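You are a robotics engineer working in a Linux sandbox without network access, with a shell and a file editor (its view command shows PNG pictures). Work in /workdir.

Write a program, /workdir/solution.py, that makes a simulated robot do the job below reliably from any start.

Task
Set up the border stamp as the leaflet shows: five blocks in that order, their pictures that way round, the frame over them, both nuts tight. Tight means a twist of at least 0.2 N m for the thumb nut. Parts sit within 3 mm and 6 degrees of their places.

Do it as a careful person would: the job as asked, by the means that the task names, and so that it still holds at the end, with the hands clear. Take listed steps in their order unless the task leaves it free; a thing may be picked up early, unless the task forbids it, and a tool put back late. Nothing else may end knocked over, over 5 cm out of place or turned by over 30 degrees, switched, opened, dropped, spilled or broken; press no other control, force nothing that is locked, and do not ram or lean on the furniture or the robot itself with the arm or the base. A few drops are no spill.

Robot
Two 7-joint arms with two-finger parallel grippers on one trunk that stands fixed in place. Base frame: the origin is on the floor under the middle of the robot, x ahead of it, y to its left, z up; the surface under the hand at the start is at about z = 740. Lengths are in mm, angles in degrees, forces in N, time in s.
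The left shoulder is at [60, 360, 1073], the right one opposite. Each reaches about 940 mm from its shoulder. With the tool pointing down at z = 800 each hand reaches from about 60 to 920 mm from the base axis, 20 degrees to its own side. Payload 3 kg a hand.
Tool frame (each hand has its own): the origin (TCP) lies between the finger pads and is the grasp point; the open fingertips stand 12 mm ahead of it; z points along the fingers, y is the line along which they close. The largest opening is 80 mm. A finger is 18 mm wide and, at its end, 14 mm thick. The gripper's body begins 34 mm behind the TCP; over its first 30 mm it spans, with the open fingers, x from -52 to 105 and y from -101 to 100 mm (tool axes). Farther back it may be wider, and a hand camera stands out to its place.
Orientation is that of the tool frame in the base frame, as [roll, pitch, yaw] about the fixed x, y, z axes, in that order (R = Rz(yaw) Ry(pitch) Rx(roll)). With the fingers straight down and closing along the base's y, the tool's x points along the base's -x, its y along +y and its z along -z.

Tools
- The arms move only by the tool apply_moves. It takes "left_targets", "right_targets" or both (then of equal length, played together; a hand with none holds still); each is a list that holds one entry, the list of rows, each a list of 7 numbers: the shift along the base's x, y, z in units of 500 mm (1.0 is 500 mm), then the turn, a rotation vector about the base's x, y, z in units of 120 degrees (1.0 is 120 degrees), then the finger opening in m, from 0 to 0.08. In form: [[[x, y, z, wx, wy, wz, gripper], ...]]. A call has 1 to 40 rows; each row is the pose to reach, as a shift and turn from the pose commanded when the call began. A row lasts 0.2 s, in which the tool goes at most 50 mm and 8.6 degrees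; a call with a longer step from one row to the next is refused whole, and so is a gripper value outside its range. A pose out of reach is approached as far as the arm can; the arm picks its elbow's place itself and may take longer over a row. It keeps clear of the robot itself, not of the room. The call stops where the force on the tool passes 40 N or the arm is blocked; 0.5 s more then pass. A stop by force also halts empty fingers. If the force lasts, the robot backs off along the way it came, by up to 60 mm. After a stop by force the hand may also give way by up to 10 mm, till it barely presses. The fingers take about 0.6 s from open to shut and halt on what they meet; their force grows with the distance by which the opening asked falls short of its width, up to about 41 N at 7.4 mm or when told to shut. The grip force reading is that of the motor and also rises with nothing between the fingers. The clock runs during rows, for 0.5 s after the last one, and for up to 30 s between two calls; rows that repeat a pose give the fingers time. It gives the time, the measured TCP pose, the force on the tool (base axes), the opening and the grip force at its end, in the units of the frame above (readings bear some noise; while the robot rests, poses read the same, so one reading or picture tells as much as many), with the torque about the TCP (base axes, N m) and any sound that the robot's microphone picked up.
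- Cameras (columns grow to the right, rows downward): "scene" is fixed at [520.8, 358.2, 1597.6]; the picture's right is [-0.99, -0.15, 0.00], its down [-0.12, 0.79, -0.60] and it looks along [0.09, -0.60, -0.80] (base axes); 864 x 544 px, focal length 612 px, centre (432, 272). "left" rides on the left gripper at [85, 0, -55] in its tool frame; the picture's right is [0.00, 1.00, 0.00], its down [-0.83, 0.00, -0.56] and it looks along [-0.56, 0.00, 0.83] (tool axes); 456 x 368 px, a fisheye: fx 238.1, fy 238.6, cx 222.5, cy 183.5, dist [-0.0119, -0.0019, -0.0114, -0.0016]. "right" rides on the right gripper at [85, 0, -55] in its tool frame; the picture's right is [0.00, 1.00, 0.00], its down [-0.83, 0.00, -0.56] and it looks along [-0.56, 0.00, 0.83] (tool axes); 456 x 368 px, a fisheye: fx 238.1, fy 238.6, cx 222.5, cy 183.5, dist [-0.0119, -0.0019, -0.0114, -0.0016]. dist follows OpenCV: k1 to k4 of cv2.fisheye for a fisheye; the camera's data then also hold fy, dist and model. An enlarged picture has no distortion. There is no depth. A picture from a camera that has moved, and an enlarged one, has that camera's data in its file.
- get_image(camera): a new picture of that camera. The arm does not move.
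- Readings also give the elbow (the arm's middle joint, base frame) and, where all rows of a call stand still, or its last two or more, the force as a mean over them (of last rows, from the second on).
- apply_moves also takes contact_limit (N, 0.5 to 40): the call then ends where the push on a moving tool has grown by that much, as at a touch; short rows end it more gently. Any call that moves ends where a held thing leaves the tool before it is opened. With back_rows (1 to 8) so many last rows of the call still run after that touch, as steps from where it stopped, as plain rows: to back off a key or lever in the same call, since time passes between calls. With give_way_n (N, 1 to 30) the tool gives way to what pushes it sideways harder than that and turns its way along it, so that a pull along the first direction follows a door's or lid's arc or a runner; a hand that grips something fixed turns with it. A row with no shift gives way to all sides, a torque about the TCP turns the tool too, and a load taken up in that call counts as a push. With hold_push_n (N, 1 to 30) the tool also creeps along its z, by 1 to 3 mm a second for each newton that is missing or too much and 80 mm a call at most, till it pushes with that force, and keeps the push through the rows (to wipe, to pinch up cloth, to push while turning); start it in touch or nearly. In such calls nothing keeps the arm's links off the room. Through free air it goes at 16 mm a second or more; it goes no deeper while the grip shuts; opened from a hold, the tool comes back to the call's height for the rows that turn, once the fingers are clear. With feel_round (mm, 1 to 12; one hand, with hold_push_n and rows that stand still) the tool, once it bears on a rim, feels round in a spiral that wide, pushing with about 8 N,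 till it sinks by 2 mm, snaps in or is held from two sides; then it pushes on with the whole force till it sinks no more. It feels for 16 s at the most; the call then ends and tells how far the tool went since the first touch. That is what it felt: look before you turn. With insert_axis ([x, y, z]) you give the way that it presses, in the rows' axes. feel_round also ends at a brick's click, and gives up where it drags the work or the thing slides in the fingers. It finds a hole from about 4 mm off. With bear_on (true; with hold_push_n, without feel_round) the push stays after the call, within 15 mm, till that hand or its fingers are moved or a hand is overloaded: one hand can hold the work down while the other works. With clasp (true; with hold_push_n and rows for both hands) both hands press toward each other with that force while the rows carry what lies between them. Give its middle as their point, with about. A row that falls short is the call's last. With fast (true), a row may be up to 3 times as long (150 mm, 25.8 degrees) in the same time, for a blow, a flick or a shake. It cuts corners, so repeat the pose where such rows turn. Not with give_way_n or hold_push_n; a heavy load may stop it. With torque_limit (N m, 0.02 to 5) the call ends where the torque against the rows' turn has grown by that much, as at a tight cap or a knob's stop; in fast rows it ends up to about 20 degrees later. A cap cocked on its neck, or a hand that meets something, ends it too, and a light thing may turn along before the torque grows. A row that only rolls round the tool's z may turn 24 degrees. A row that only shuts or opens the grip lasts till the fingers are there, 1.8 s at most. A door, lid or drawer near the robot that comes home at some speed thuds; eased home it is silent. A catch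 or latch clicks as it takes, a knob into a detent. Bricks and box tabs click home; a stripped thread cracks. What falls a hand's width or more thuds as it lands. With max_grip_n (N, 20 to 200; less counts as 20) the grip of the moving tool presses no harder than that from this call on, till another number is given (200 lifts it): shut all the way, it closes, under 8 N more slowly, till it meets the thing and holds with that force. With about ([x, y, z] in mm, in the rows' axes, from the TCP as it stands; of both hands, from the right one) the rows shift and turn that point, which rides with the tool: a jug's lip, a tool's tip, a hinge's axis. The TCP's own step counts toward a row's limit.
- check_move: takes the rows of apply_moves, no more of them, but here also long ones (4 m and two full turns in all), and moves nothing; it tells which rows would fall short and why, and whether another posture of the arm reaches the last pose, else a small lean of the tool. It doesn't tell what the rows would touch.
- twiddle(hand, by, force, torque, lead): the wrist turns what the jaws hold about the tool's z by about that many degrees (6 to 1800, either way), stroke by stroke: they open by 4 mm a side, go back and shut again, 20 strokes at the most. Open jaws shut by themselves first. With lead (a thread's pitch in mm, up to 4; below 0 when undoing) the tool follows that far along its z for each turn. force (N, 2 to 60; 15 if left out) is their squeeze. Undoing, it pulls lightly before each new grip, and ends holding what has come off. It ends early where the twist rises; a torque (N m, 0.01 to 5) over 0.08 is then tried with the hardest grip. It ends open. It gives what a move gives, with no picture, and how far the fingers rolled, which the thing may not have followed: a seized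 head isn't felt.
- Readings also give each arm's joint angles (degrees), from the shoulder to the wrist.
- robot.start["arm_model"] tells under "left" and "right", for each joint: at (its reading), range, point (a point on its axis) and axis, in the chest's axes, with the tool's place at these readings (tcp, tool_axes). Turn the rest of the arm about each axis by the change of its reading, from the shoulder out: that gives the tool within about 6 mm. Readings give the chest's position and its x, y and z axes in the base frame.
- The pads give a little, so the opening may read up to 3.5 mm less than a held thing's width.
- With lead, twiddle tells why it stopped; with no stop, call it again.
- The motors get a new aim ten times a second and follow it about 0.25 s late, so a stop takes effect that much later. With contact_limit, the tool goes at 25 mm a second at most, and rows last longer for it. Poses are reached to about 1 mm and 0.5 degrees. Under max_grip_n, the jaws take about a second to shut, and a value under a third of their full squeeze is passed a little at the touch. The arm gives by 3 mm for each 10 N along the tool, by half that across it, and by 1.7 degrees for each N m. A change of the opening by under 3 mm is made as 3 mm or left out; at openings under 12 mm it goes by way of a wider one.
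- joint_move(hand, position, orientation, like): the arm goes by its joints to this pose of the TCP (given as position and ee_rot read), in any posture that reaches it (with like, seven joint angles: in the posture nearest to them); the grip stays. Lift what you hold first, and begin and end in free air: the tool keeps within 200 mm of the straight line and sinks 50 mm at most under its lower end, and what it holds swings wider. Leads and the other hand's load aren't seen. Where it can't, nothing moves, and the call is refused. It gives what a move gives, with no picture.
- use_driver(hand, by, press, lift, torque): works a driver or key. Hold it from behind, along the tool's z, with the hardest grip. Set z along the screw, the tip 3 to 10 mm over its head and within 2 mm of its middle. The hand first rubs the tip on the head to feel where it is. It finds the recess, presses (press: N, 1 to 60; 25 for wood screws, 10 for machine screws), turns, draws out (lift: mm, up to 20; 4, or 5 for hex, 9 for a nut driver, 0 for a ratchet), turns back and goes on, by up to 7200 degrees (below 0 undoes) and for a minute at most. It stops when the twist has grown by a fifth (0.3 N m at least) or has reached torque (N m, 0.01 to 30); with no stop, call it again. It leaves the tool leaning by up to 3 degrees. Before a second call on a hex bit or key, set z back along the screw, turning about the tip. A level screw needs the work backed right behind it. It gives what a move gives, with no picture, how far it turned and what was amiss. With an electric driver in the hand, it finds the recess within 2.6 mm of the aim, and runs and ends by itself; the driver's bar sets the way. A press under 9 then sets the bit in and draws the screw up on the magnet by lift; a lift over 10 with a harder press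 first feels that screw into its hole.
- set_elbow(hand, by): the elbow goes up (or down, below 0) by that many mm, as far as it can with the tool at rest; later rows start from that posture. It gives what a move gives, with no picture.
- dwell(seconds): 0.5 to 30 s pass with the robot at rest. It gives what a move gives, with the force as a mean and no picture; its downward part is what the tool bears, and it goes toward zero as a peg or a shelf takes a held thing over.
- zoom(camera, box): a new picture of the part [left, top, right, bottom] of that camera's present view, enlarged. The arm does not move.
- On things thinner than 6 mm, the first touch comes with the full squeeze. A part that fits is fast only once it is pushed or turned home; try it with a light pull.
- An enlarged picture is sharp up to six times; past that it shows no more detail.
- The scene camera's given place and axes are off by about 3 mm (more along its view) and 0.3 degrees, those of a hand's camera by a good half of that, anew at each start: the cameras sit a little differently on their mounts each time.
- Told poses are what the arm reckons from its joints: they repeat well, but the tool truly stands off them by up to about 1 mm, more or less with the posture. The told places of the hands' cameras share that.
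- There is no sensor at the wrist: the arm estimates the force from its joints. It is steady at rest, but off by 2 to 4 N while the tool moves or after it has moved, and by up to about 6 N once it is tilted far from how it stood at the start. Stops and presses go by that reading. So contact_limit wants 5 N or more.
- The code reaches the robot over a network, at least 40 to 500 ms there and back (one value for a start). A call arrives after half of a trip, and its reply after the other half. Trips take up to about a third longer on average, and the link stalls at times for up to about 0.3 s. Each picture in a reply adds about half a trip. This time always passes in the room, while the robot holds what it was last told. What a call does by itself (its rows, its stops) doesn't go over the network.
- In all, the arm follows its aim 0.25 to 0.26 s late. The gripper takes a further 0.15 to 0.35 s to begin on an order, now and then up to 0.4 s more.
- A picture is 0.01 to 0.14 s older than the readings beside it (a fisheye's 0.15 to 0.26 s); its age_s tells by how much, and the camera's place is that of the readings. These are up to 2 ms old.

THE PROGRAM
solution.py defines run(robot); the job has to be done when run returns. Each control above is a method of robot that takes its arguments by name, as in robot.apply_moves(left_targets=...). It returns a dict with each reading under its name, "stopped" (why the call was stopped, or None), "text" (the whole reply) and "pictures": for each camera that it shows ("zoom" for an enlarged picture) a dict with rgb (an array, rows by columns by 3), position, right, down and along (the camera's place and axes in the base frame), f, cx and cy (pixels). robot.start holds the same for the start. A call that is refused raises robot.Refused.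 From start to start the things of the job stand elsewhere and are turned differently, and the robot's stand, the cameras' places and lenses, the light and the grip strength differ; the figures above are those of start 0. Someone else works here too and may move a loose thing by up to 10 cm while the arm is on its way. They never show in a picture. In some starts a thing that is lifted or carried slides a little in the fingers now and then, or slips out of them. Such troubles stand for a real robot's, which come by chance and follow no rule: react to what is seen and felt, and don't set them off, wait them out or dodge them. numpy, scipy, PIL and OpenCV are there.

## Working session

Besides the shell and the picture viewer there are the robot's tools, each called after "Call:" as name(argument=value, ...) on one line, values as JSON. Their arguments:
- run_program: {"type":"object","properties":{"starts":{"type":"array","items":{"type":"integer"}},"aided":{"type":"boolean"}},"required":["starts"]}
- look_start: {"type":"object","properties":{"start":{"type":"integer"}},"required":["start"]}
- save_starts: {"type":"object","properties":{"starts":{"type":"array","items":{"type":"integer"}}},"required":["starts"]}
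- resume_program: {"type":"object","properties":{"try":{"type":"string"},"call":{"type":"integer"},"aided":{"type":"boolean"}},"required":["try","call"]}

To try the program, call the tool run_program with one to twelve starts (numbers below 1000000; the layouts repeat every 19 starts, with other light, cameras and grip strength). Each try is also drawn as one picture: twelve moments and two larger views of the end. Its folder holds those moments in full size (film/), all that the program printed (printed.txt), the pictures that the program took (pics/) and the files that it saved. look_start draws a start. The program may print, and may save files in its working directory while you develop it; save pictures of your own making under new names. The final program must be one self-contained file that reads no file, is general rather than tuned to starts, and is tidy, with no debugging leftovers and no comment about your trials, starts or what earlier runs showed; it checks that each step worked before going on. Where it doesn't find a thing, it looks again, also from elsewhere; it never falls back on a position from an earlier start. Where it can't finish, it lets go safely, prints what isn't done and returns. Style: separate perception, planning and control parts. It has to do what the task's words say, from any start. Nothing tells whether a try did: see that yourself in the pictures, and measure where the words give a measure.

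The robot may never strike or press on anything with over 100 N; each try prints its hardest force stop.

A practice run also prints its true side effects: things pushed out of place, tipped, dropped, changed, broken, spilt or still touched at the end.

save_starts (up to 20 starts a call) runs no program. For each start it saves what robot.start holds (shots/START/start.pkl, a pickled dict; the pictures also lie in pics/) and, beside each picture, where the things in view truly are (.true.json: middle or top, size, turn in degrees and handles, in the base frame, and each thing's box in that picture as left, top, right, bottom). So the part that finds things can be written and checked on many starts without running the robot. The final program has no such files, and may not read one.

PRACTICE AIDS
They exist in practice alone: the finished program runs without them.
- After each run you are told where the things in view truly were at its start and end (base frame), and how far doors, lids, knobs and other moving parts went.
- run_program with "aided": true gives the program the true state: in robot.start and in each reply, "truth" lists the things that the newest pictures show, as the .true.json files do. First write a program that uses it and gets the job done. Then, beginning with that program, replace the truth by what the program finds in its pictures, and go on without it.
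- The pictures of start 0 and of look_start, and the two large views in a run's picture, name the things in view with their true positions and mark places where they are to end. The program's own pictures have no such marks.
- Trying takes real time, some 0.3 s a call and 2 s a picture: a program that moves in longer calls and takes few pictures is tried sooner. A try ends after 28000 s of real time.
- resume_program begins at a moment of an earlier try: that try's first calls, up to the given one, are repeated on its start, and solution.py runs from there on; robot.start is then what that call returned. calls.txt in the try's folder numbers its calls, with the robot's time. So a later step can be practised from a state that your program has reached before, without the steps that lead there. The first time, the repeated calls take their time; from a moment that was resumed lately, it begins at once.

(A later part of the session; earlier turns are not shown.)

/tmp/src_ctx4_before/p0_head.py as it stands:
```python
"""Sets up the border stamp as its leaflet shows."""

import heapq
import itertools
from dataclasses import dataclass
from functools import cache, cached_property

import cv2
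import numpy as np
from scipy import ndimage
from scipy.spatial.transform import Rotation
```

View /workdir/tmp.png

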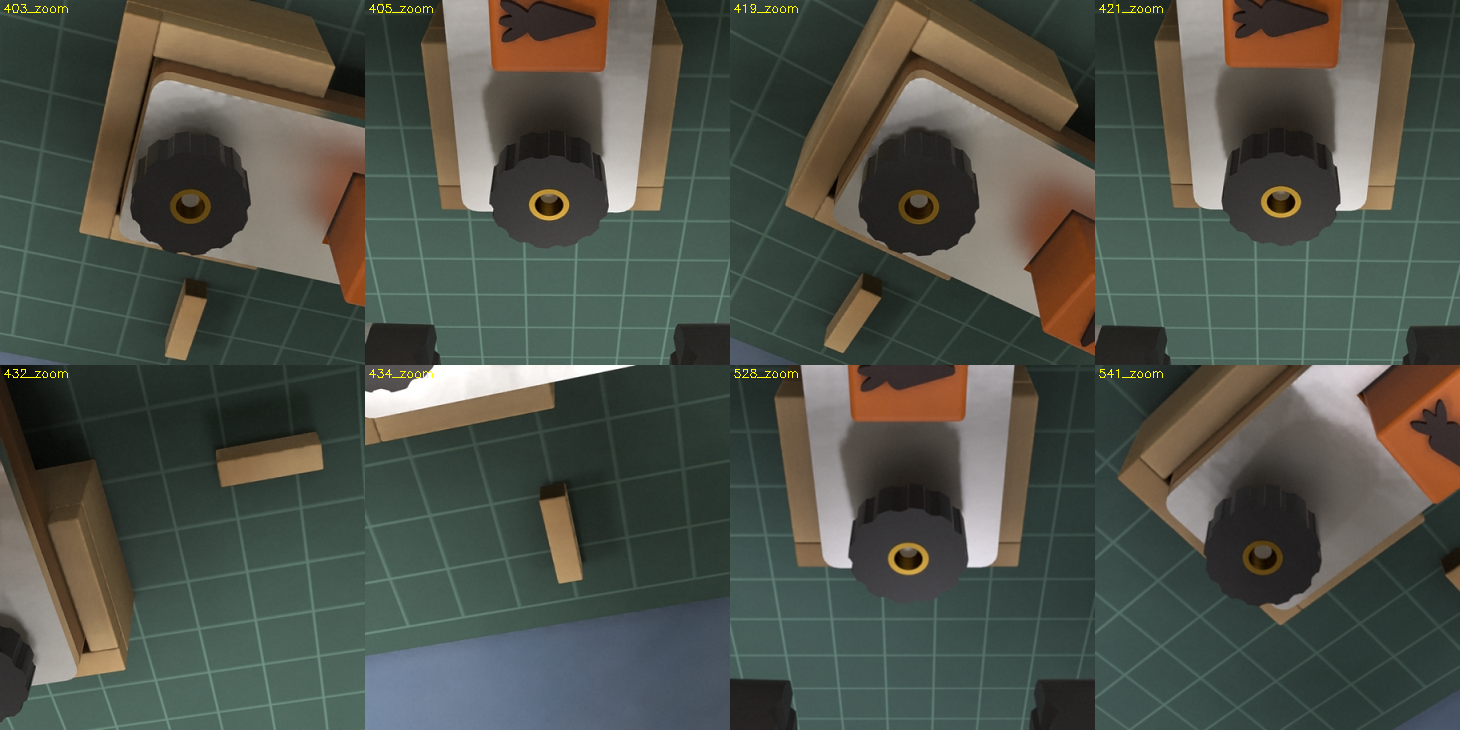

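```bash
cd /workdir && wc -l src/*.py && cat src/p0_head.py src/p1_geometry.py src/p2_parts.py
```

```text
    11 src/p0_head.py
   151 src/p1_geometry.py
    38 src/p2_parts.py
   665 src/p3_vision.py
   257 src/p4_scene.py
   172 src/p5_arm.py
   302 src/p6_plan.py
   211 src/p7_control.py
   502 src/p8_task.py
  2309 total
"""Sets up the border stamp as its leaflet shows."""

import heapq
import itertools
from dataclasses import dataclass, replace
from functools import cache, cached_property

import cv2
import numpy as np
from scipy import ndimage
from scipy.spatial.transform import Rotation


# ======================================================================================
# Geometry: poses are 4 x 4 matrices, lengths are in mm and angles in degrees
# ======================================================================================

X, Y, Z = np.eye(3)
CORNERS = np.array(list(itertools.product((-1.0, 1.0), repeat=3)))


def pose_of(axes=None, place=None):
    pose = np.eye(4)
    if axes is not None:
        pose[:3, :3] = axes
    if place is not None:
        pose[:3, 3] = place
    return pose


def shift(x=0.0, y=0.0, z=0.0):
    return pose_of(place=(x, y, z))


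def turn(axis, angle):
    return pose_of(cv2.Rodrigues(np.radians(angle) * np.asarray(axis, float))[0])


def invert(pose):
    return pose_of(pose[:3, :3].T, -pose[:3, :3].T @ pose[:3, 3])


def carry(pose, points):
    """Points given in the frame `pose`, expressed in the frame that it is given in."""
    return np.asarray(points, float) @ pose[:3, :3].T + pose[:3, 3]


def unit(vectors):
    return vectors / np.maximum(np.linalg.norm(vectors, axis=-1, keepdims=True), 1e-12)


def wrap(angle):
    return (angle + 180.0) % 360.0 - 180.0


def rotation_vector(axes):
    return Rotation.from_matrix(axes[:3, :3]).as_rotvec(degrees=True)


def angle_between(a, b):
    return float(np.degrees(np.arccos(np.clip(unit(a) @ unit(b), -1.0, 1.0))))


def heading(vector):
    return float(np.degrees(np.arctan2(vector[1], vector[0])))


def swing(a, b):
    """The shortest turn that takes direction a to direction b."""
    return turn(unit(np.cross(a, b)), angle_between(a, b))


def turned_in_place(pose, rotation):
    return pose_of(rotation[:3, :3] @ pose[:3, :3], pose[:3, 3])


def turned_about(pose, rotation, point):
    """The pose turned about a point of its own frame."""
    return turned_in_place(pose @ shift(*point), rotation) @ shift(*-point)


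def tilt_of(pose):
    return angle_between(pose[:3, 2], Z)


def pose_gap(a, b):
    """Distance and angle between two poses."""
    return (float(np.linalg.norm(a[:3, 3] - b[:3, 3])),
            float(np.linalg.norm(rotation_vector(a[:3, :3] @ b[:3, :3].T))))


def level_distance(a, b):
    return float(np.linalg.norm(a[:2, 3] - b[:2, 3]))


class Boxes:
    """A set of oriented boxes."""

    def __init__(self, poses=(), halves=()):
        self.poses = np.reshape(np.asarray(poses, float), (-1, 4, 4))
        self.halves = np.reshape(np.asarray(halves, float), (-1, 3))

    @classmethod
    def spanning(cls, *spans):
        """Boxes along the axes, each given as (x from, x to, y from, y to, z from, z to)."""
        spans = np.reshape(np.asarray(spans, float), (-1, 3, 2))
        return cls([shift(*middle) for middle in spans.mean(2)], np.ptp(spans, axis=2) / 2)

    def __add__(self, other):
        return Boxes(np.concatenate([self.poses, other.poses]),
                     np.concatenate([self.halves, other.halves]))

    def at(self, pose):
        return Boxes(pose @ self.poses, self.halves)

    def swept_back(self, length):
        """Boxes along the axes, drawn out by this length against z."""
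        return Boxes(shift(z=-length / 2) @ self.poses, self.halves + length / 2 * Z)

    def near(self, point, radius):
        local = np.einsum("nij,ni->nj", self.poses[:, :3, :3], point - self.poses[:, :3, 3])
        keep = np.linalg.norm(np.maximum(np.abs(local) - self.halves, 0), axis=1) < radius
        return Boxes(self.poses[keep], self.halves[keep])

    def lowest(self):
        return float((self.poses[:, 2, 3] - (np.abs(self.poses[:, 2, :3]) * self.halves).sum(1)).min())

    def corners(self):
        local = CORNERS[None] * self.halves[:, None]
        return np.einsum("nij,nkj->nki", self.poses[:, :3, :3], local) + self.poses[:, None, :3, 3]

    def clearance(self, other):
        """The least gap to the other boxes along their separating axes; negative in overlap."""
        if not len(self.poses) or not len(other.poses):
            return np.inf
        apart = other.poses[None, :, :3, 3] - self.poses[:, None, :3, 3]
        mine = self.poses[:, None, :3, :3].swapaxes(-1, -2)
        theirs = other.poses[None, :, :3, :3].swapaxes(-1, -2)
        mine, theirs = np.broadcast_arrays(mine, theirs)
        crossed = np.cross(mine[:, :, :, None], theirs[:, :, None]).reshape(*apart.shape[:2], 9, 3)
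        axes = np.concatenate([mine, theirs, unit(crossed + 1e-9)], axis=2)
        reach = (np.abs(axes @ mine.swapaxes(-1, -2)) * self.halves[:, None, None]).sum(-1)
        reach += (np.abs(axes @ theirs.swapaxes(-1, -2)) * other.halves[None, :, None]).sum(-1)
        return float((np.abs((axes * apart[:, :, None]).sum(-1)) - reach).max(-1).min())

    def distance(self, points):
        """How far each point lies outside the nearest box."""
        if not len(self.poses):
            return np.full(len(points), np.inf)
        local = (points[None] - self.poses[:, None, :3, 3]) @ self.poses[:, :3, :3]
        return np.linalg.norm(np.maximum(np.abs(local) - self.halves[:, None], 0), axis=2).min(0)

    def hide(self, eye, points, spare=0.5):
        """Which points lie behind a box as seen from the eye, by more than `spare`."""
        if not len(self.poses):
            return np.zeros(len(points), bool)
        length = np.linalg.norm(points - eye, axis=1)
        origin = (eye - self.poses[:, None, :3, 3]) @ self.poses[:, :3, :3]
        rays = unit(points - eye)[None] @ self.poses[:, :3, :3] + 1e-12
        low, high = ((side * self.halves[:, None] - origin) / rays for side in (-1, 1))
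        enter, leave = np.minimum(low, high).max(2), np.maximum(low, high).min(2)
        return ((enter < leave) & (enter > 0) & (enter < length - spare)).any(0)


# ======================================================================================
# The kit's dimensions
# ======================================================================================

TABLE_Z = 740.0
MAT_SIZE = (660.0, 240.0, 7.0)

# Block: origin under its foot, z toward the picture, y toward the picture's head.
BLOCK_FOOT = Boxes.spanning((-11, 11, -14, 14, 0, 8))
BLOCK = BLOCK_FOOT + Boxes.spanning((-9.95, 9.95, -9.95, 9.95, 4, 37.8))
BLOCK_TOP, BLOCK_RELIEF, BLOCK_WIDTH, BLOCK_ROUNDING = 37.8, 1.4, 20.0, 1.1
BLOCK_MIDDLE = 19.0 * Z

# Holder: origin in the middle of its top, x along it to the robot's right.
HOLDER_Z = TABLE_Z + 52.8
POCKET_XS, POCKET_SIZE, POCKET_DEPTH = 26.0 * np.arange(-2, 3), (22.8, 28.8), 7.8
STUD_XS, STUD_RADIUS, STUD_TIP_RADIUS, STUD_HEIGHT = (-100.0, 100.0), 3.0, 2.1, 16.2
STUD_PITCH, STUD_PLAIN_END = 1.0, 5.0
HOLDER = Boxes.spanning(
    (-114, 114, -22, 22, -46, 0), (-125, -74, -33, 33, -46, -6), (74, 125, -33, 33, -46, -6),
    *[(x - 3, x + 3, -3, 3, 0, STUD_HEIGHT) for x in STUD_XS])
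FRAME_RESTS = Boxes.spanning((-84, -76, -97, -67, -46, -36), (76, 84, -97, -67, -46, -36))

# Frame: origin in the middle of its underside, x along it.
FRAME_SIZE, FRAME_WINDOW, FRAME_HOLE_RADIUS = (228.0, 44.0, 5.0), (125.5, 20.8), 3.2
FRAME = Boxes.spanning((-114, 114, -22, 22, 0, 5))
FRAME_SEAT_Z = 0.2

# Nut: origin in the middle of its underside, x toward a flute.
NUT_RADIUS, NUT_HEIGHT, NUT_RING, NUT_FLUTES, NUT_FLUTE_DEPTH = 13.41, 14.0, (3.17, 4.53), 12, 0.7
NUT = Boxes([shift(z=7) @ turn(Z, angle) for angle in (0, 45, 90, 135)], [(12.6, 5.3, 7)] * 4)

# Leaflet: origin in the middle of its lower edge, x to the right, y up the sheet.
LEAFLET_SIZE, LEAFLET_LEAN = (420.0, 297.0), 63.0
LEAFLET_TOP_VIEW = (126.0, 67.0)  # the middle of the panel "from above"
LEAFLET = Boxes.spanning((-210, 210, 0, 297, -60, 0))
```

```bash
cd /workdir && cat src/p7_control.py
```

```text
# ======================================================================================
# Control: one hand and its camera
# ======================================================================================

class Mishap(Exception):
    """Something went wrong that another attempt may put right."""


class Hand:
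    """Moves one arm, works its gripper and takes its pictures."""

    def __init__(self, robot, side):
        self.robot, self.side = robot, side
        self.arm = ArmModel(robot.start, side)
        self.opening = 80.0
        self.camera_offset, self.calibrated = np.zeros(3), False
        self._note(robot.start)
        self._first_view, self._first_pose = View(robot.start["pictures"][side]), self.pose

    def _note(self, reply):
        def reading(name):
            return np.array(reply[f"{self.side}_{name}"], float)

        axes = Rotation.from_euler("xyz", reading("ee_rot"), degrees=True).as_matrix()
        self.pose = pose_of(axes, reading("position"))
        self.joints, self.width = reading("joint angles"), float(reading("width"))
        self.stopped = reply.get("stopped") or ""

    def shape(self):
        return GRIPPER_BODY + finger_boxes(self.width)

    def follow(self, poses, **options):
        """Runs through the poses, one a row; tells whether nothing stopped it."""
        for k in range(0, len(poses), 20):
            rows = [[*((pose[:3, 3] - self.pose[:3, 3]) / 500).tolist(),
                     *(rotation_vector(pose[:3, :3] @ self.pose[:3, :3].T) / 120).tolist(),
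                     self.opening / 1000] for pose in poses[k:k + 20]]
            self._note(self.robot.apply_moves(**{f"{self.side}_targets": [rows]}, **options))
            if self.stopped or pose_gap(self.pose, poses[k:k + 20][-1])[0] > 15:
                return False
        return True

    def glide(self, target, step=20.0, rest=2, **options):
        """Goes straight to a pose close by."""
        return self.follow(straight_rows(self.pose, target, step) + [target] * rest, **options)

    def settle(self, target):
        """Takes out what is left of the way to a pose in free air."""
        for _ in range(3):
            distance, angle = pose_gap(self.pose, target)
            if distance < 0.2 and angle < 0.15:
                break
            self.glide(target)

    def ease_to(self, target, step=4.0, push=8.0):
        """Goes straight to a pose or until it touches something; returns how far short it ends."""
        self.glide(target, step, rest=0, contact_limit=push)
        return pose_gap(self.pose, target)[0]

    def feel_for_hole(self, radius):
        self.follow([self.pose] * 3, hold_push_n=9, feel_round=radius, insert_axis=[0, 0, -1])

    def change_posture(self, target):
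        """Goes by the joints to the posture that the arm's model has for a pose."""
        angles = Rotation.from_matrix(target[:3, :3]).as_euler("xyz", degrees=True)
        self._note(self.robot.joint_move(hand=self.side, position=target[:3, 3].tolist(),
                                         orientation=angles.tolist(), like=self.arm.solve(target).tolist()))

    def set_opening(self, opening):
        self.opening = float(opening)
        self.follow([self.pose] * 3)

    def screw_down(self, torque):
        """Gives the nut between the fingers a spell of turns; tells whether it came to this torque."""
        self._note(self.robot.twiddle(hand=self.side, by=1800, force=22, torque=torque, lead=STUD_PITCH))
        self.opening = self.width
        return "torque asked for" in self.stopped

    def meets_torque(self, torque):
        """Slowly turns what the fingers hold, clockwise from above; tells whether it takes this torque."""
        self.follow([self.pose @ turn(Z, angle) for angle in range(2, 41, 2)], torque_limit=torque)
        return "torque grew" in self.stopped

    def look(self, load=Boxes()):
        reply = self.robot.get_image(camera=self.side)
        return View(reply["pictures"][self.side], self.camera_offset, self.shape().at(self.pose) + load)

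    def zoom(self, point, field, others=Boxes()):
        """An enlarged picture of a field this wide round a point."""
        lens = self._first_view
        point = carry(self._first_pose @ invert(self.pose), point)
        half = float(np.clip(field / 2 / lens.pixel_size(point), 30, lens.size.min() / 2 - 1))
        middle = np.clip(lens.project(point), half, lens.size - half)
        box = [int(edge) for edge in np.r_[middle - half, middle + half]]
        reply = self.robot.zoom(camera=self.side, box=box)
        return View(reply["pictures"]["zoom"], self.camera_offset, self.shape().at(self.pose), others)


# ======================================================================================
# Control: moving through the scene, one hand at a time
# ======================================================================================

class Mover:
    """Works the hand in use. `load` is the part in it and `held` that part's pose in the tool frame."""

    PARKED = {"right": shift(380, -420, 1050) @ DOWN, "left": shift(380, 450, 1060) @ DOWN}

    def __init__(self, robot, scene):
        self.scene = scene
        self.hands = {side: Hand(robot, side) for side in self.PARKED}
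        self.hand = self.hands["left"]
        self.load = self.held = None

    def use(self, side):
        if side != self.hand.side:
            self.park()
            self.hand = self.hands[side]
        return self.hand

    def park(self):
        self.travel(self.PARKED[self.hand.side])

    def travel(self, target):
        """Goes to a pose through free air."""
        hand = self.hand
        if max(pose_gap(hand.pose, target)) < 1.0:
            return
        shape = GRIPPER_BODY + finger_boxes(max(hand.width, hand.opening))
        if self.load is not None:
            shape += self.load.shape.at(self.held)
        keep_outs = [(self.scene.obstacles(without=[self.load]), 18.0), (CLUTTER, 4.0)]
        rows = plan_route(hand.arm, hand.pose, hand.joints, target, shape, keep_outs)
        if rows is None:
            raise Mishap("there is no free way for the hand")
        hand.follow(rows + [target] * 2)
        self.check_load()
        if hand.stopped:
            raise Mishap(f"the hand was stopped on its way: {hand.stopped}")
        if max(pose_gap(hand.pose, target)) > 4.0:
            self._recover_posture(target)

    def _recover_posture(self, target):
        hand = self.hand
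        high = pose_of(target[:3, :3], self.PARKED[hand.side][:3, 3] + 100 * X)
        if hand.pose[2, 3] < TABLE_Z + 200:
            hand.glide(shift(z=TABLE_Z + 200 - hand.pose[2, 3]) @ hand.pose)
        if hand.arm.solve(high) is not None:
            hand.change_posture(high)
        raise Mishap("the arm fell short of its aim")

    def check_load(self):
        """Notes where the load was last, and raises a Mishap if it has left the fingers."""
        part = self.load
        if part is not None:
            part.pose = self.hand.pose @ self.held
            if self.hand.width < 10 or "left the tool" in self.hand.stopped:
                self.load = None
                self.scene.note_fall(part)
                raise Mishap(f"the {part.name} has slipped out of the fingers")

    def reach_for(self, tool):
        """Goes along the fingers to a grasp; backs off and raises a Mishap if something is in the way."""
        hand, before = self.hand, tool @ shift(z=-25)
        if hand.ease_to(before, step=10) < 3.0:
            hand.settle(before)
            if hand.ease_to(tool) < 2.5:
                return
        hand.glide(tool @ shift(z=-APPROACH))
        raise Mishap("the fingers met something on their way to a grasp")

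    def grip(self, part, width):
        """Shuts the fingers on a part; lets go and raises a Mishap if they don't come to this width."""
        opening = self.hand.opening
        self.hand.set_opening(0)
        part.sure = False
        if abs(self.hand.width - width) > 3.5:
            self.let_go(opening)
            raise Mishap(f"the fingers did not get a proper hold of the {part.name}")

    def pick_up(self, part, pose, width):
        """Grips the part, which comes to this pose as the fingers shut, and lifts it."""
        hand = self.hand
        held = invert(hand.pose) @ pose
        self.grip(part, width)
        self.load, self.held, part.seated = part, held, False
        hand.glide(shift(z=LIFT) @ hand.pose, step=12)
        self.check_load()

    def let_go(self, opening):
        self.load = None
        self.hand.set_opening(opening)
        self.hand.glide(self.hand.pose @ shift(z=-APPROACH), step=12)

    def lower_to(self, tool, start, step=2.0):
        """Takes the load straight down to a tool pose until it bears; returns how much too high it stays."""
        hand, above = self.hand, shift(z=start) @ tool
        if hand.ease_to(above, step=5) < 3.0:
            hand.settle(above)
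            self.check_load()
            hand.ease_to(shift(z=-3) @ tool, step, push=7)
        self.check_load()
        return hand.pose[2, 3] - tool[2, 3]

    def rise(self):
        """Goes straight up, out of reach of whatever lies about."""
        hand = self.hand
        height = TABLE_Z + 130 - hand.pose[2, 3]
        if height > 0:
            hand.glide(shift(z=height) @ hand.pose, step=12)
```

```bash
cd /workdir && cat src/p8_task.py
```

```text
# ======================================================================================
# Perception: taking the cameras round to look
# ======================================================================================

class Unfinished(Exception):
    """The job cannot be carried on."""


class Lookout:
    """Finds things with the hands' cameras and notes in the scene where they are."""

    FIRST_SPOTS = [(620, -180), (620, 40), (620, -400), (760, -180), (480, -180)]
    WIDE_SPOTS = [(-250, 0), (-20, 10), (230, 0)]  # on the table, in the holder's frame
    MORE_SPOTS = [(-250, -190), (0, -190), (250, -190), (-120, 110), (120, 110), (-430, -40), (400, -40)]
    CLOSE, WIDE = 165.0, 300.0                     # the camera's distance

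    def __init__(self, robot, scene, mover):
        self.robot, self.scene, self.mover = robot, scene, mover

    def _aim(self, point, distance, without=(), sides=("right", "left"), **options):
        """Brings a hand's camera to bear on a point; returns that hand, or None if neither can."""
        obstacles = self.scene.obstacles(without)
        for hand in (self.mover.hands[side] for side in sides):
            pose = plan_view(hand.arm, hand.pose, point, distance, obstacles, **options)
            if pose is not None:
                self.mover.use(hand.side)
                self.mover.travel(pose)
                return hand
        return None

    def _wide_views(self, points, **options):
        for point in points:
            hand = self._aim(point, self.WIDE, elevation=78, **options)
            if hand is not None:
                yield hand.look()

    def _on_table(self, spots):
        return [carry(self.scene.holder, (x, y, TABLE_Z - HOLDER_Z)) for x, y in spots]

    def _zoom(self, point, field, part=None):
        return self.mover.hand.zoom(point, field, self.scene.screens(without=[part]))

    def _fit_holder(self, view, guess, reaches, place_spread, tilt_spread):
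        outline = holder_outline(self.scene.empty_pockets())
        return fit_outline([view], outline, guess, reaches, place_spread, tilt_spread, 20.0)

    def find_holder(self):
        views = []
        for view in self._wide_views([np.r_[spot, TABLE_Z] for spot in self.FIRST_SPOTS]):
            views.append(view)
            self.scene.holder = spot_holder(views)
            if self.scene.holder is not None and self.calibrate("right"):
                return
        raise Mishap("the holder is not to be seen")

    def calibrate(self, side):
        """Finds where a hand's camera truly sits, from views of the holder; tells whether it did."""
        scene, hand = self.scene, self.mover.hands[side]
        first = not any(other.calibrated for other in self.mover.hands.values())
        views, fits = [], []
        for yaws in ([0, -15], [-60, -45], [90, 75], [150, 135]) if first else (range(-120, 0, 15), range(-30, 60, 15)):
            if self._aim(scene.holder[:3, 3], 175, sides=[side], elevation=65, yaws=yaws):
                view = self._zoom(scene.holder[:3, 3], 240)
                fit = self._fit_holder(view, fits[-1].pose if fits else scene.holder,
                                       (9, 6, 4, 2, 1, 0.5, 0.5), 20, 1)
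                if fit.support > 0.6:
                    views.append(view)
                    fits.append(fit)
        enough = len(fits) >= (3 if first else 1)
        found = camera_offset(views, fits, None if first else scene.holder[:3, 3]) if enough else None
        if found is not None:
            hand.camera_offset, hand.calibrated = hand.camera_offset + found[0], True
            if first:
                scene.note_holder(pose_of(fits[-1].pose[:3, :3], found[1]))
        return found is not None

    def read_leaflet(self):
        """Finds the leaflet and makes out the parts that it asks for; returns the wide views taken."""
        scene = self.scene
        views = list(self._wide_views(self._on_table(self.WIDE_SPOTS), yaws=range(-45, 46, 15)))
        for more in itertools.chain([[]], ([view] for view in self._wide_views(self._on_table(self.MORE_SPOTS[::-1])))):
            views += more
            guess = spot_leaflet(views)
            fit = None if guess is None else fit_outline(views, leaflet_outline, guess, (10, 6, 3, 2), 20, 3, 20)
            if fit is not None and fit.support > 0.45:
                scene.leaflet = fit.pose
                row = self._read_top_view()
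                if row is not None:
                    scene.list_parts(row)
                    return views
        raise Mishap("the leaflet cannot be read")

    def _read_top_view(self):
        leaflet = self.scene.leaflet
        panel, facing = carry(leaflet, (*LEAFLET_TOP_VIEW, 0)), heading(-leaflet[:3, 2])
        for yaw, distance, elevation in ((0, 200, 45), (20, 180, 55), (-20, 230, 40)):
            hand = self._aim(panel, distance, elevation=elevation, yaws=[facing + yaw, facing + yaw + 10])
            row = None if hand is None else read_row(hand.zoom(panel, 150), leaflet)
            if row is not None:
                return row
        return None

    def survey(self, views):
        """Looks closely at every part that these views show."""
        for part in self.scene.parts:
            taken = [other.hint for other in self.scene.twins_of(part) if other.hint is not None]
            part.hint = next(iter(self._candidates(part, views, taken)), None)
        for part in sorted((part for part in self.scene.parts if part.hint is not None), key=lambda part: part.hint[1]):
            self.inspect(part, part.hint)

    def _candidates(self, part, views, taken):
        """The places where these views may show the part, the likeliest first."""
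        places = list(taken)
        for score, place in sorted(part.spot(views), key=lambda found: -found[0]):
            if score > 0.2 and all(np.linalg.norm((place - other)[:2]) > 25 for other in places):
                places.append(place)
        return places[len(taken):]

    def _recognise(self, part, views, place, spread=20.0):
        """Fits a part to close views, from the pose where it is expected if that will do; tells if it is there."""
        part.sure = False
        fit = None if part.pose is None else part.refine(views, part.pose, spread)
        afresh = fit is None or fit.support < 0.8
        if afresh:
            fit = part.locate(views, place)
        if fit is None or not -4 < part.shape.at(fit.pose).lowest() - TABLE_Z < 100:
            return False
        if any((other.sure or other.seated) and np.linalg.norm(other.place - carry(fit.pose, part.middle)) < 15
               for other in self.scene.twins_of(part)):
            return False
        part.oriented = part.reversible or (part.oriented and not afresh)
        part.note(fit.pose, views)
        return True

    def _glance(self, part, spread):
        """Looks from where the hand is whether a part is about where it is expected."""
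        return self._recognise(part, [self._zoom(part.place, part.field, part)], part.place, spread)

    def inspect(self, part, place, eyes=None):
        """Looks closely for a part near a place, from other sides than `eyes`; tells whether it is there."""
        eyes, views = [] if eyes is None else eyes, []
        part.sure = False
        while len(views) < 3 and self._aim(place, self.CLOSE, without=[part], earlier=eyes):
            views.append(self._zoom(place, part.field, part))
            eyes.append(views[-1].eye)
            if not self._recognise(part, views, place) or not part.wants_another_look(views):
                break
            place = part.place
        return part.sure

    def find(self, part):
        """Looks for a part, first where it is thought to be and then all over the table."""
        start = self.scene.holder[:3, 3] if part.hint is None else part.hint
        eyes = []
        if part.hint is not None and any(self.inspect(part, part.hint, eyes) for _ in range(2)):
            return
        part.pose = None
        points = [np.r_[start[:2], TABLE_Z]] + sorted(self._on_table(self.WIDE_SPOTS + self.MORE_SPOTS),
                                                      key=lambda point: np.linalg.norm(point - start))
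        for yaws in (range(-180, 180, 15), range(60, 150, 15), range(-135, -45, 15)):
            tried = [other.place for other in self.scene.twins_of(part) if other.sure]
            for view in self._wide_views(points, yaws=yaws):
                for place in self._candidates(part, [view], tried)[:2]:
                    tried.append(place)
                    eyes = []
                    if any(self.inspect(part, place, eyes) for _ in range(2)):
                        return
        raise Unfinished(f"the {part.name} is nowhere to be seen")

    def approach(self, part, side, ready):
        """Takes a hand to the pose before a grasp, and raises a Mishap if the part has moved meanwhile."""
        before, corners = part.pose, part.boxes().corners().reshape(-1, 3)
        in_sight = self.scene.screens(without=[part]).hide(carry(ready, CAMERA_MOUNT), corners, 15).mean() < 0.35
        if not in_sight:
            self.inspect(part, part.place)
        self.mover.use(side)
        self.mover.travel(ready)
        if in_sight:
            self._glance(part, 0.7)
        if not part.sure:
            raise Mishap(f"the {part.name} is not where it was")
        part.pose = part.turned_like(part.pose, before)
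        distance, angle = pose_gap(part.pose @ shift(*part.middle), before @ shift(*part.middle))
        if distance > 4.0 or angle > 8.0:
            raise Mishap(f"the {part.name} lies otherwise than it did")

    def measure_load(self):
        """Sees how the load lies in the fingers; returns by how much that has changed."""
        mover, part, tool = self.mover, self.mover.load, self.mover.hand.pose
        expected = tool @ mover.held
        fit = part.fit_held(mover.hand.zoom(*part.in_hand_field(expected, tool)), tool, expected)
        if fit.support < 0.7:
            raise Mishap(f"the {part.name} cannot be made out in the fingers")
        part.pose = part.turned_like(fit.pose, expected)
        mover.held = invert(tool) @ part.pose
        return pose_gap(part.pose, expected)

    def measure_holder(self, point):
        """Brings the holder's pose up to date from a picture of the part round a point."""
        view = self._zoom(point, 170)
        for reaches, spread in (((2, 1, 0.5, 0.5), 2.0), ((9, 6, 4, 2, 1, 0.5, 0.5), 10.0)):
            fit = self._fit_holder(view, self.scene.holder, reaches, spread, 0.2)
            if fit.support > 0.58:
                self.scene.note_holder(fit.pose)
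                return fit.pose
        raise Mishap("the holder cannot be made out")

    def measure_stud(self, nut):
        """The holder's pose as the stud for this nut shows it."""
        tip = self.scene.holder @ shift(nut.seat[0, 3], 0, STUD_HEIGHT)
        view = self.mover.hand.zoom(tip[:3, 3], 50, nut.boxes())
        for reaches, spread in (((2, 1, 0.5, 0.4), 1.0), ((5, 3, 2, 1, 0.5, 0.4), 3.0)):
            fit = fit_outline([view], stud_outline, tip, reaches, spread, 0.1)
            if fit.support > 0.6:
                return shift(*(fit.pose - tip)[:3, 3]) @ self.scene.holder
        raise Mishap("the stud cannot be made out")

    def confirm(self, part):
        """Looks whether a part is in its seat, from where the hand is and, in doubt, from other sides."""
        expected, oriented = part.pose, part.oriented
        if not (self._glance(part, 0.4) and part.is_in_seat(self.scene.holder)):
            part.expect(expected)
            part.oriented = oriented
            self.find(part)
        part.seated = part.is_in_seat(self.scene.holder)

    def review(self, parts):
        """Looks over the holder from the robot's side whether these parts are still in their seats."""
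        holder = self.scene.holder
        facing = heading(holder[:3, 1])
        for part in parts:
            if self._aim(holder[:3, 3], 200, yaws=[facing, facing - 15, facing + 15]):
                self.confirm(part)


# ======================================================================================
# The job
# ======================================================================================

class Job:
    """Brings the parts to their seats in the leaflet's order and tightens the nuts."""

    ATTEMPTS = 14
    TORQUE = 0.4     # N m; well over what is asked, since the arm only estimates it
    NUT_HOLD = 16.0  # the TCP's height over the underside of a nut on its stud

    def __init__(self, robot):
        self.robot, self.scene = robot, Scene()
        self.mover = Mover(robot, self.scene)
        self.lookout = Lookout(robot, self.scene, self.mover)
        self.planner = Planner(self.scene, {side: hand.arm for side, hand in self.mover.hands.items()})

    def carry_out(self):
        scene, lookout = self.scene, self.lookout
        self.insist("find the holder", lookout.find_holder)
        views = self.insist("read the leaflet", lookout.read_leaflet)
        self.insist("look over the parts", lookout.survey, views)
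        for part in scene.parts:
            if not part.sure and part.seat is not None:
                self.insist(f"find the {part.name}", lookout.find, part)
        scene.share_out_studs()
        self.make_room()
        self.seat_all(scene.blocks_in_row())
        self.seat_all([scene.frame])
        for nut in scene.nuts:
            self.repeat_until(lambda: nut.run_down, f"screw the {nut.name} down", self.fasten, nut)
        for nut in scene.nuts:
            self.repeat_until(lambda: nut.tight, f"tighten the {nut.name}", self.fasten, nut)
        self.insist("look over the stamp", self.check_stamp)

    def insist(self, what, action, *arguments):
        """Repeats an action until it passes without a mishap, and returns what it gives."""
        for _ in range(4):
            try:
                return action(*arguments)
            except (Mishap, self.robot.Refused) as mishap:
                self.recover(mishap)
        raise Unfinished(f"could not {what}")

    def repeat_until(self, done, what, action, *arguments):
        for _ in range(self.ATTEMPTS):
            if done():
                return
            try:
                action(*arguments)
            except (Mishap, self.robot.Refused) as mishap:
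                self.recover(mishap)
        if not done():
            raise Unfinished(f"could not {what}")

    def recover(self, mishap):
        """Frees the hand after a mishap."""
        print(f"Trying again, as {mishap}.")
        mover = self.mover
        for _ in range(3):
            try:
                mover.rise()
                mover.check_load()
                if mover.load is None:
                    return
                self.lay_down(None, mover.hand.width + 15)
            except (Mishap, self.robot.Refused) as again:
                print(f"Trying again, as {again}.")
        if mover.load is not None:
            raise Unfinished(f"could not put the {mover.load.name} down")

    def make_room(self):
        """Lays aside the parts that the hand could not get at once the earlier ones are seated."""
        parts = [part for part in self.scene.parts if part.seat is not None]
        for k, part in enumerate(parts):
            self.insist(f"lay the {part.name} aside", self.lay_aside_if_need_be, part, parts[:k])

    def lay_aside_if_need_be(self, part, earlier):
        self.look_around(part)
        if self.planner.would_be_shut_in(part, earlier):
            step = self.planner.step_aside(part)
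            if step is not None:
                self.perform(part, step)

    def seat_all(self, parts):
        for _ in range(3):
            for part in parts:
                self.repeat_until(lambda: part.seated, f"seat the {part.name}", self.advance, part)
            self.insist("look over the holder", self.lookout.review, parts)
            if all(part.seated for part in parts):
                return
        raise Unfinished("the parts do not stay in their seats")

    def look_around(self, part):
        """Makes sure of a part's pose, and of those of its neighbours."""
        if not part.sure:
            self.lookout.find(part)
        for other in self.scene.parts:
            if not other.sure and other.hint is not None and np.linalg.norm(other.hint - part.place) < 160:
                if other.seated:
                    self.lookout.review([other])
                elif other.seat is not None:
                    self.lookout.find(other)
                elif not self.lookout.inspect(other, other.hint):
                    other.pose = other.hint = None

    def advance(self, part):
        """Takes a part one step nearer to its seat."""
        self.look_around(part)
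        part.seated = part.is_in_seat(self.scene.holder)
        if part.seated:
            return
        if part.threaded:
            part.expect(self.scene.holder @ part.seat)
            raise Mishap(f"the {part.name} cannot be made out on its stud")
        step = self.planner.next_step(part)
        if step is None:
            neighbour = self.planner.neighbour_in_the_way(part)
            step = None if neighbour is None else self.planner.step_aside(neighbour)
            if step is None:
                part.sure = False
                self.planner.barred.clear()
                raise Mishap(f"the hand cannot get at the {part.name}")
            part = neighbour
        self.perform(part, step)

    def perform(self, part, step):
        mover, lookout = self.mover, self.lookout
        if not mover.hands[step.side].calibrated:
            lookout.calibrate(step.side)
        mover.hands[step.side].opening = step.opening
        lookout.approach(part, step.side, step.grasp.on(part.pose) @ shift(z=-APPROACH))
        tool = step.grasp.on(part.pose)
        try:
            mover.reach_for(tool)
            mover.pick_up(part, tool @ invert(step.grasp.tool), step.grasp.width)
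        except Mishap:
            self.scene.doubt_around(tool[:3, 3])
            self.planner.barred.append(tool)
            raise
        lookout.measure_load()
        if step.rest is None:
            self.insert(part)
        else:
            self.lay_down(step.rest, step.opening)

    def lay_down(self, rest, opening):
        """Puts the load on the table, at the planned pose if that still suits the way it is held."""
        mover, part, side = self.mover, self.mover.load, self.mover.hand.side
        for _ in range(3):
            rest = self.planner.rest_as_held(side, part, mover.held, opening, rest)
            if rest is None:
                raise Mishap(f"there is no place for the {part.name}")
            mover.travel(shift(z=LIFT) @ rest @ invert(mover.held))
            try:
                if max(self.lookout.measure_load()) < 3.0:
                    break
            except Mishap:
                break
        tool = rest @ invert(mover.held)
        if mover.lower_to(tool, start=6, step=1.5) > 9.0:
            self.planner.barred.append(tool)
            raise Mishap(f"the {part.name} met something above the table")
        mover.let_go(opening)
        part.expect(part.settled(part.pose))

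    def insert(self, part):
        """Puts the load into its seat, lets go and looks at the result."""
        mover, lookout, hand = self.mover, self.lookout, self.mover.hand
        for attempt in range(4):
            seat = self.planner.seat_for(hand.side, part, mover.held, self.scene.fixtures())
            if seat is None:
                raise Mishap(f"the {part.name} cannot be seated as it lies in the fingers")
            standoff = shift(*self.scene.holder[:3, :3] @ part.standoff) @ seat
            mover.travel(shift(z=35) @ standoff @ invert(mover.held))
            if max(lookout.measure_load()) > 4.0:
                continue
            hover = standoff @ invert(mover.held)
            if hand.ease_to(hover, step=5) > 3.0:
                mover.rise()
                continue
            hand.settle(hover)
            mover.check_load()
            lookout.measure_load()
            holder = (lookout.measure_stud(part) if isinstance(part, Nut)
                      else lookout.measure_holder(carry(seat, part.holder_sight)))
            seat = part.turned_like(holder @ part.seat, seat)
            tool = seat @ invert(mover.held)
            high = mover.lower_to(tool, start=part.entry + 4)
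            if 2.5 < high < part.entry + 2.5 and attempt:
                hand.feel_for_hole(2.0)
                mover.check_load()
                high = hand.pose[2, 3] - tool[2, 3]
            if high < 2.5:
                mover.let_go(part.width + 12)
                part.expect(seat)
                lookout.confirm(part)
                return
            hand.glide(shift(z=part.entry + 15) @ hand.pose, step=8)
            mover.check_load()
        raise Mishap(f"the {part.name} does not go into its seat")

    def fasten(self, nut):
        """Takes a nut one step on: onto its stud, down the thread, or through the proof of its twist."""
        if not (nut.seated and nut.sure):
            self.advance(nut)
            return
        mover, scene = self.mover, self.scene
        hand = mover.use("right")
        hand.opening = nut.width + 15
        grasp = shift(z=self.NUT_HOLD) @ turn(Z, heading(-scene.holder[:3, 0])) @ DOWN
        self.lookout.approach(nut, "right", shift(*nut.pose[:3, 3] + APPROACH * Z) @ grasp)
        mover.reach_for(shift(*nut.pose[:3, 3]) @ grasp)
        nut.sure = False
        if nut.run_down:
            mover.grip(nut, nut.width)
            held_fast = hand.meets_torque(self.TORQUE)
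        else:
            held_fast = hand.screw_down(self.TORQUE)
        height = max(hand.pose[2, 3] - self.NUT_HOLD, HOLDER_Z + FRAME_SIZE[2])
        nut.expect(shift(*hand.pose[:2, 3], height))
        mover.let_go(nut.width + 15)
        self.lookout.find(nut)
        nut.seated = nut.is_in_seat(scene.holder)
        nut.threaded |= nut.seated and nut.gap_to_frame() < 4.0
        down = held_fast and nut.seated and nut.gap_to_frame() < 1.5
        nut.run_down, nut.tight = down, down and nut.run_down

    def check_stamp(self):
        """Sees that the blocks and the frame are still in their seats, wherever the holder has crept to."""
        scene = self.scene
        self.lookout.find(scene.frame)
        scene.note_holder(scene.frame.turned_like(scene.frame.pose, scene.holder))
        scene.frame.pose = scene.holder @ scene.frame.seat
        self.lookout.review(scene.blocks_in_row() + [scene.frame])

    def stand_clear(self):
        """Lets go of what is still held, as low as can be, and takes the hands away."""
        mover = self.mover
        try:
            if mover.load is not None:
                mover.hand.ease_to(shift(z=TABLE_Z - mover.hand.pose[2, 3]) @ mover.hand.pose, push=5)
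                mover.let_go(mover.hand.width + 15)
            mover.rise()
            mover.park()
        except (Mishap, self.robot.Refused) as mishap:
            print(f"The hand stays where it is, as {mishap}.")

    def left_to_do(self):
        if not self.scene.parts:
            return ["no part is set up"]
        return ([f"the {part.name} is not in its place" for part in self.scene.parts
                 if part.seat is not None and not part.seated]
                + [f"the {nut.name} is not tight" for nut in self.scene.nuts if not nut.tight])


def run(robot):
    job = Job(robot)
    try:
        job.carry_out()
    except Unfinished as reason:
        print(f"Giving up: {reason}.")
    job.stand_clear()
    left = job.left_to_do()
    print("Not done: " + "; ".join(left) + "." if left else "The stamp is set up and both nuts are tight.")
```

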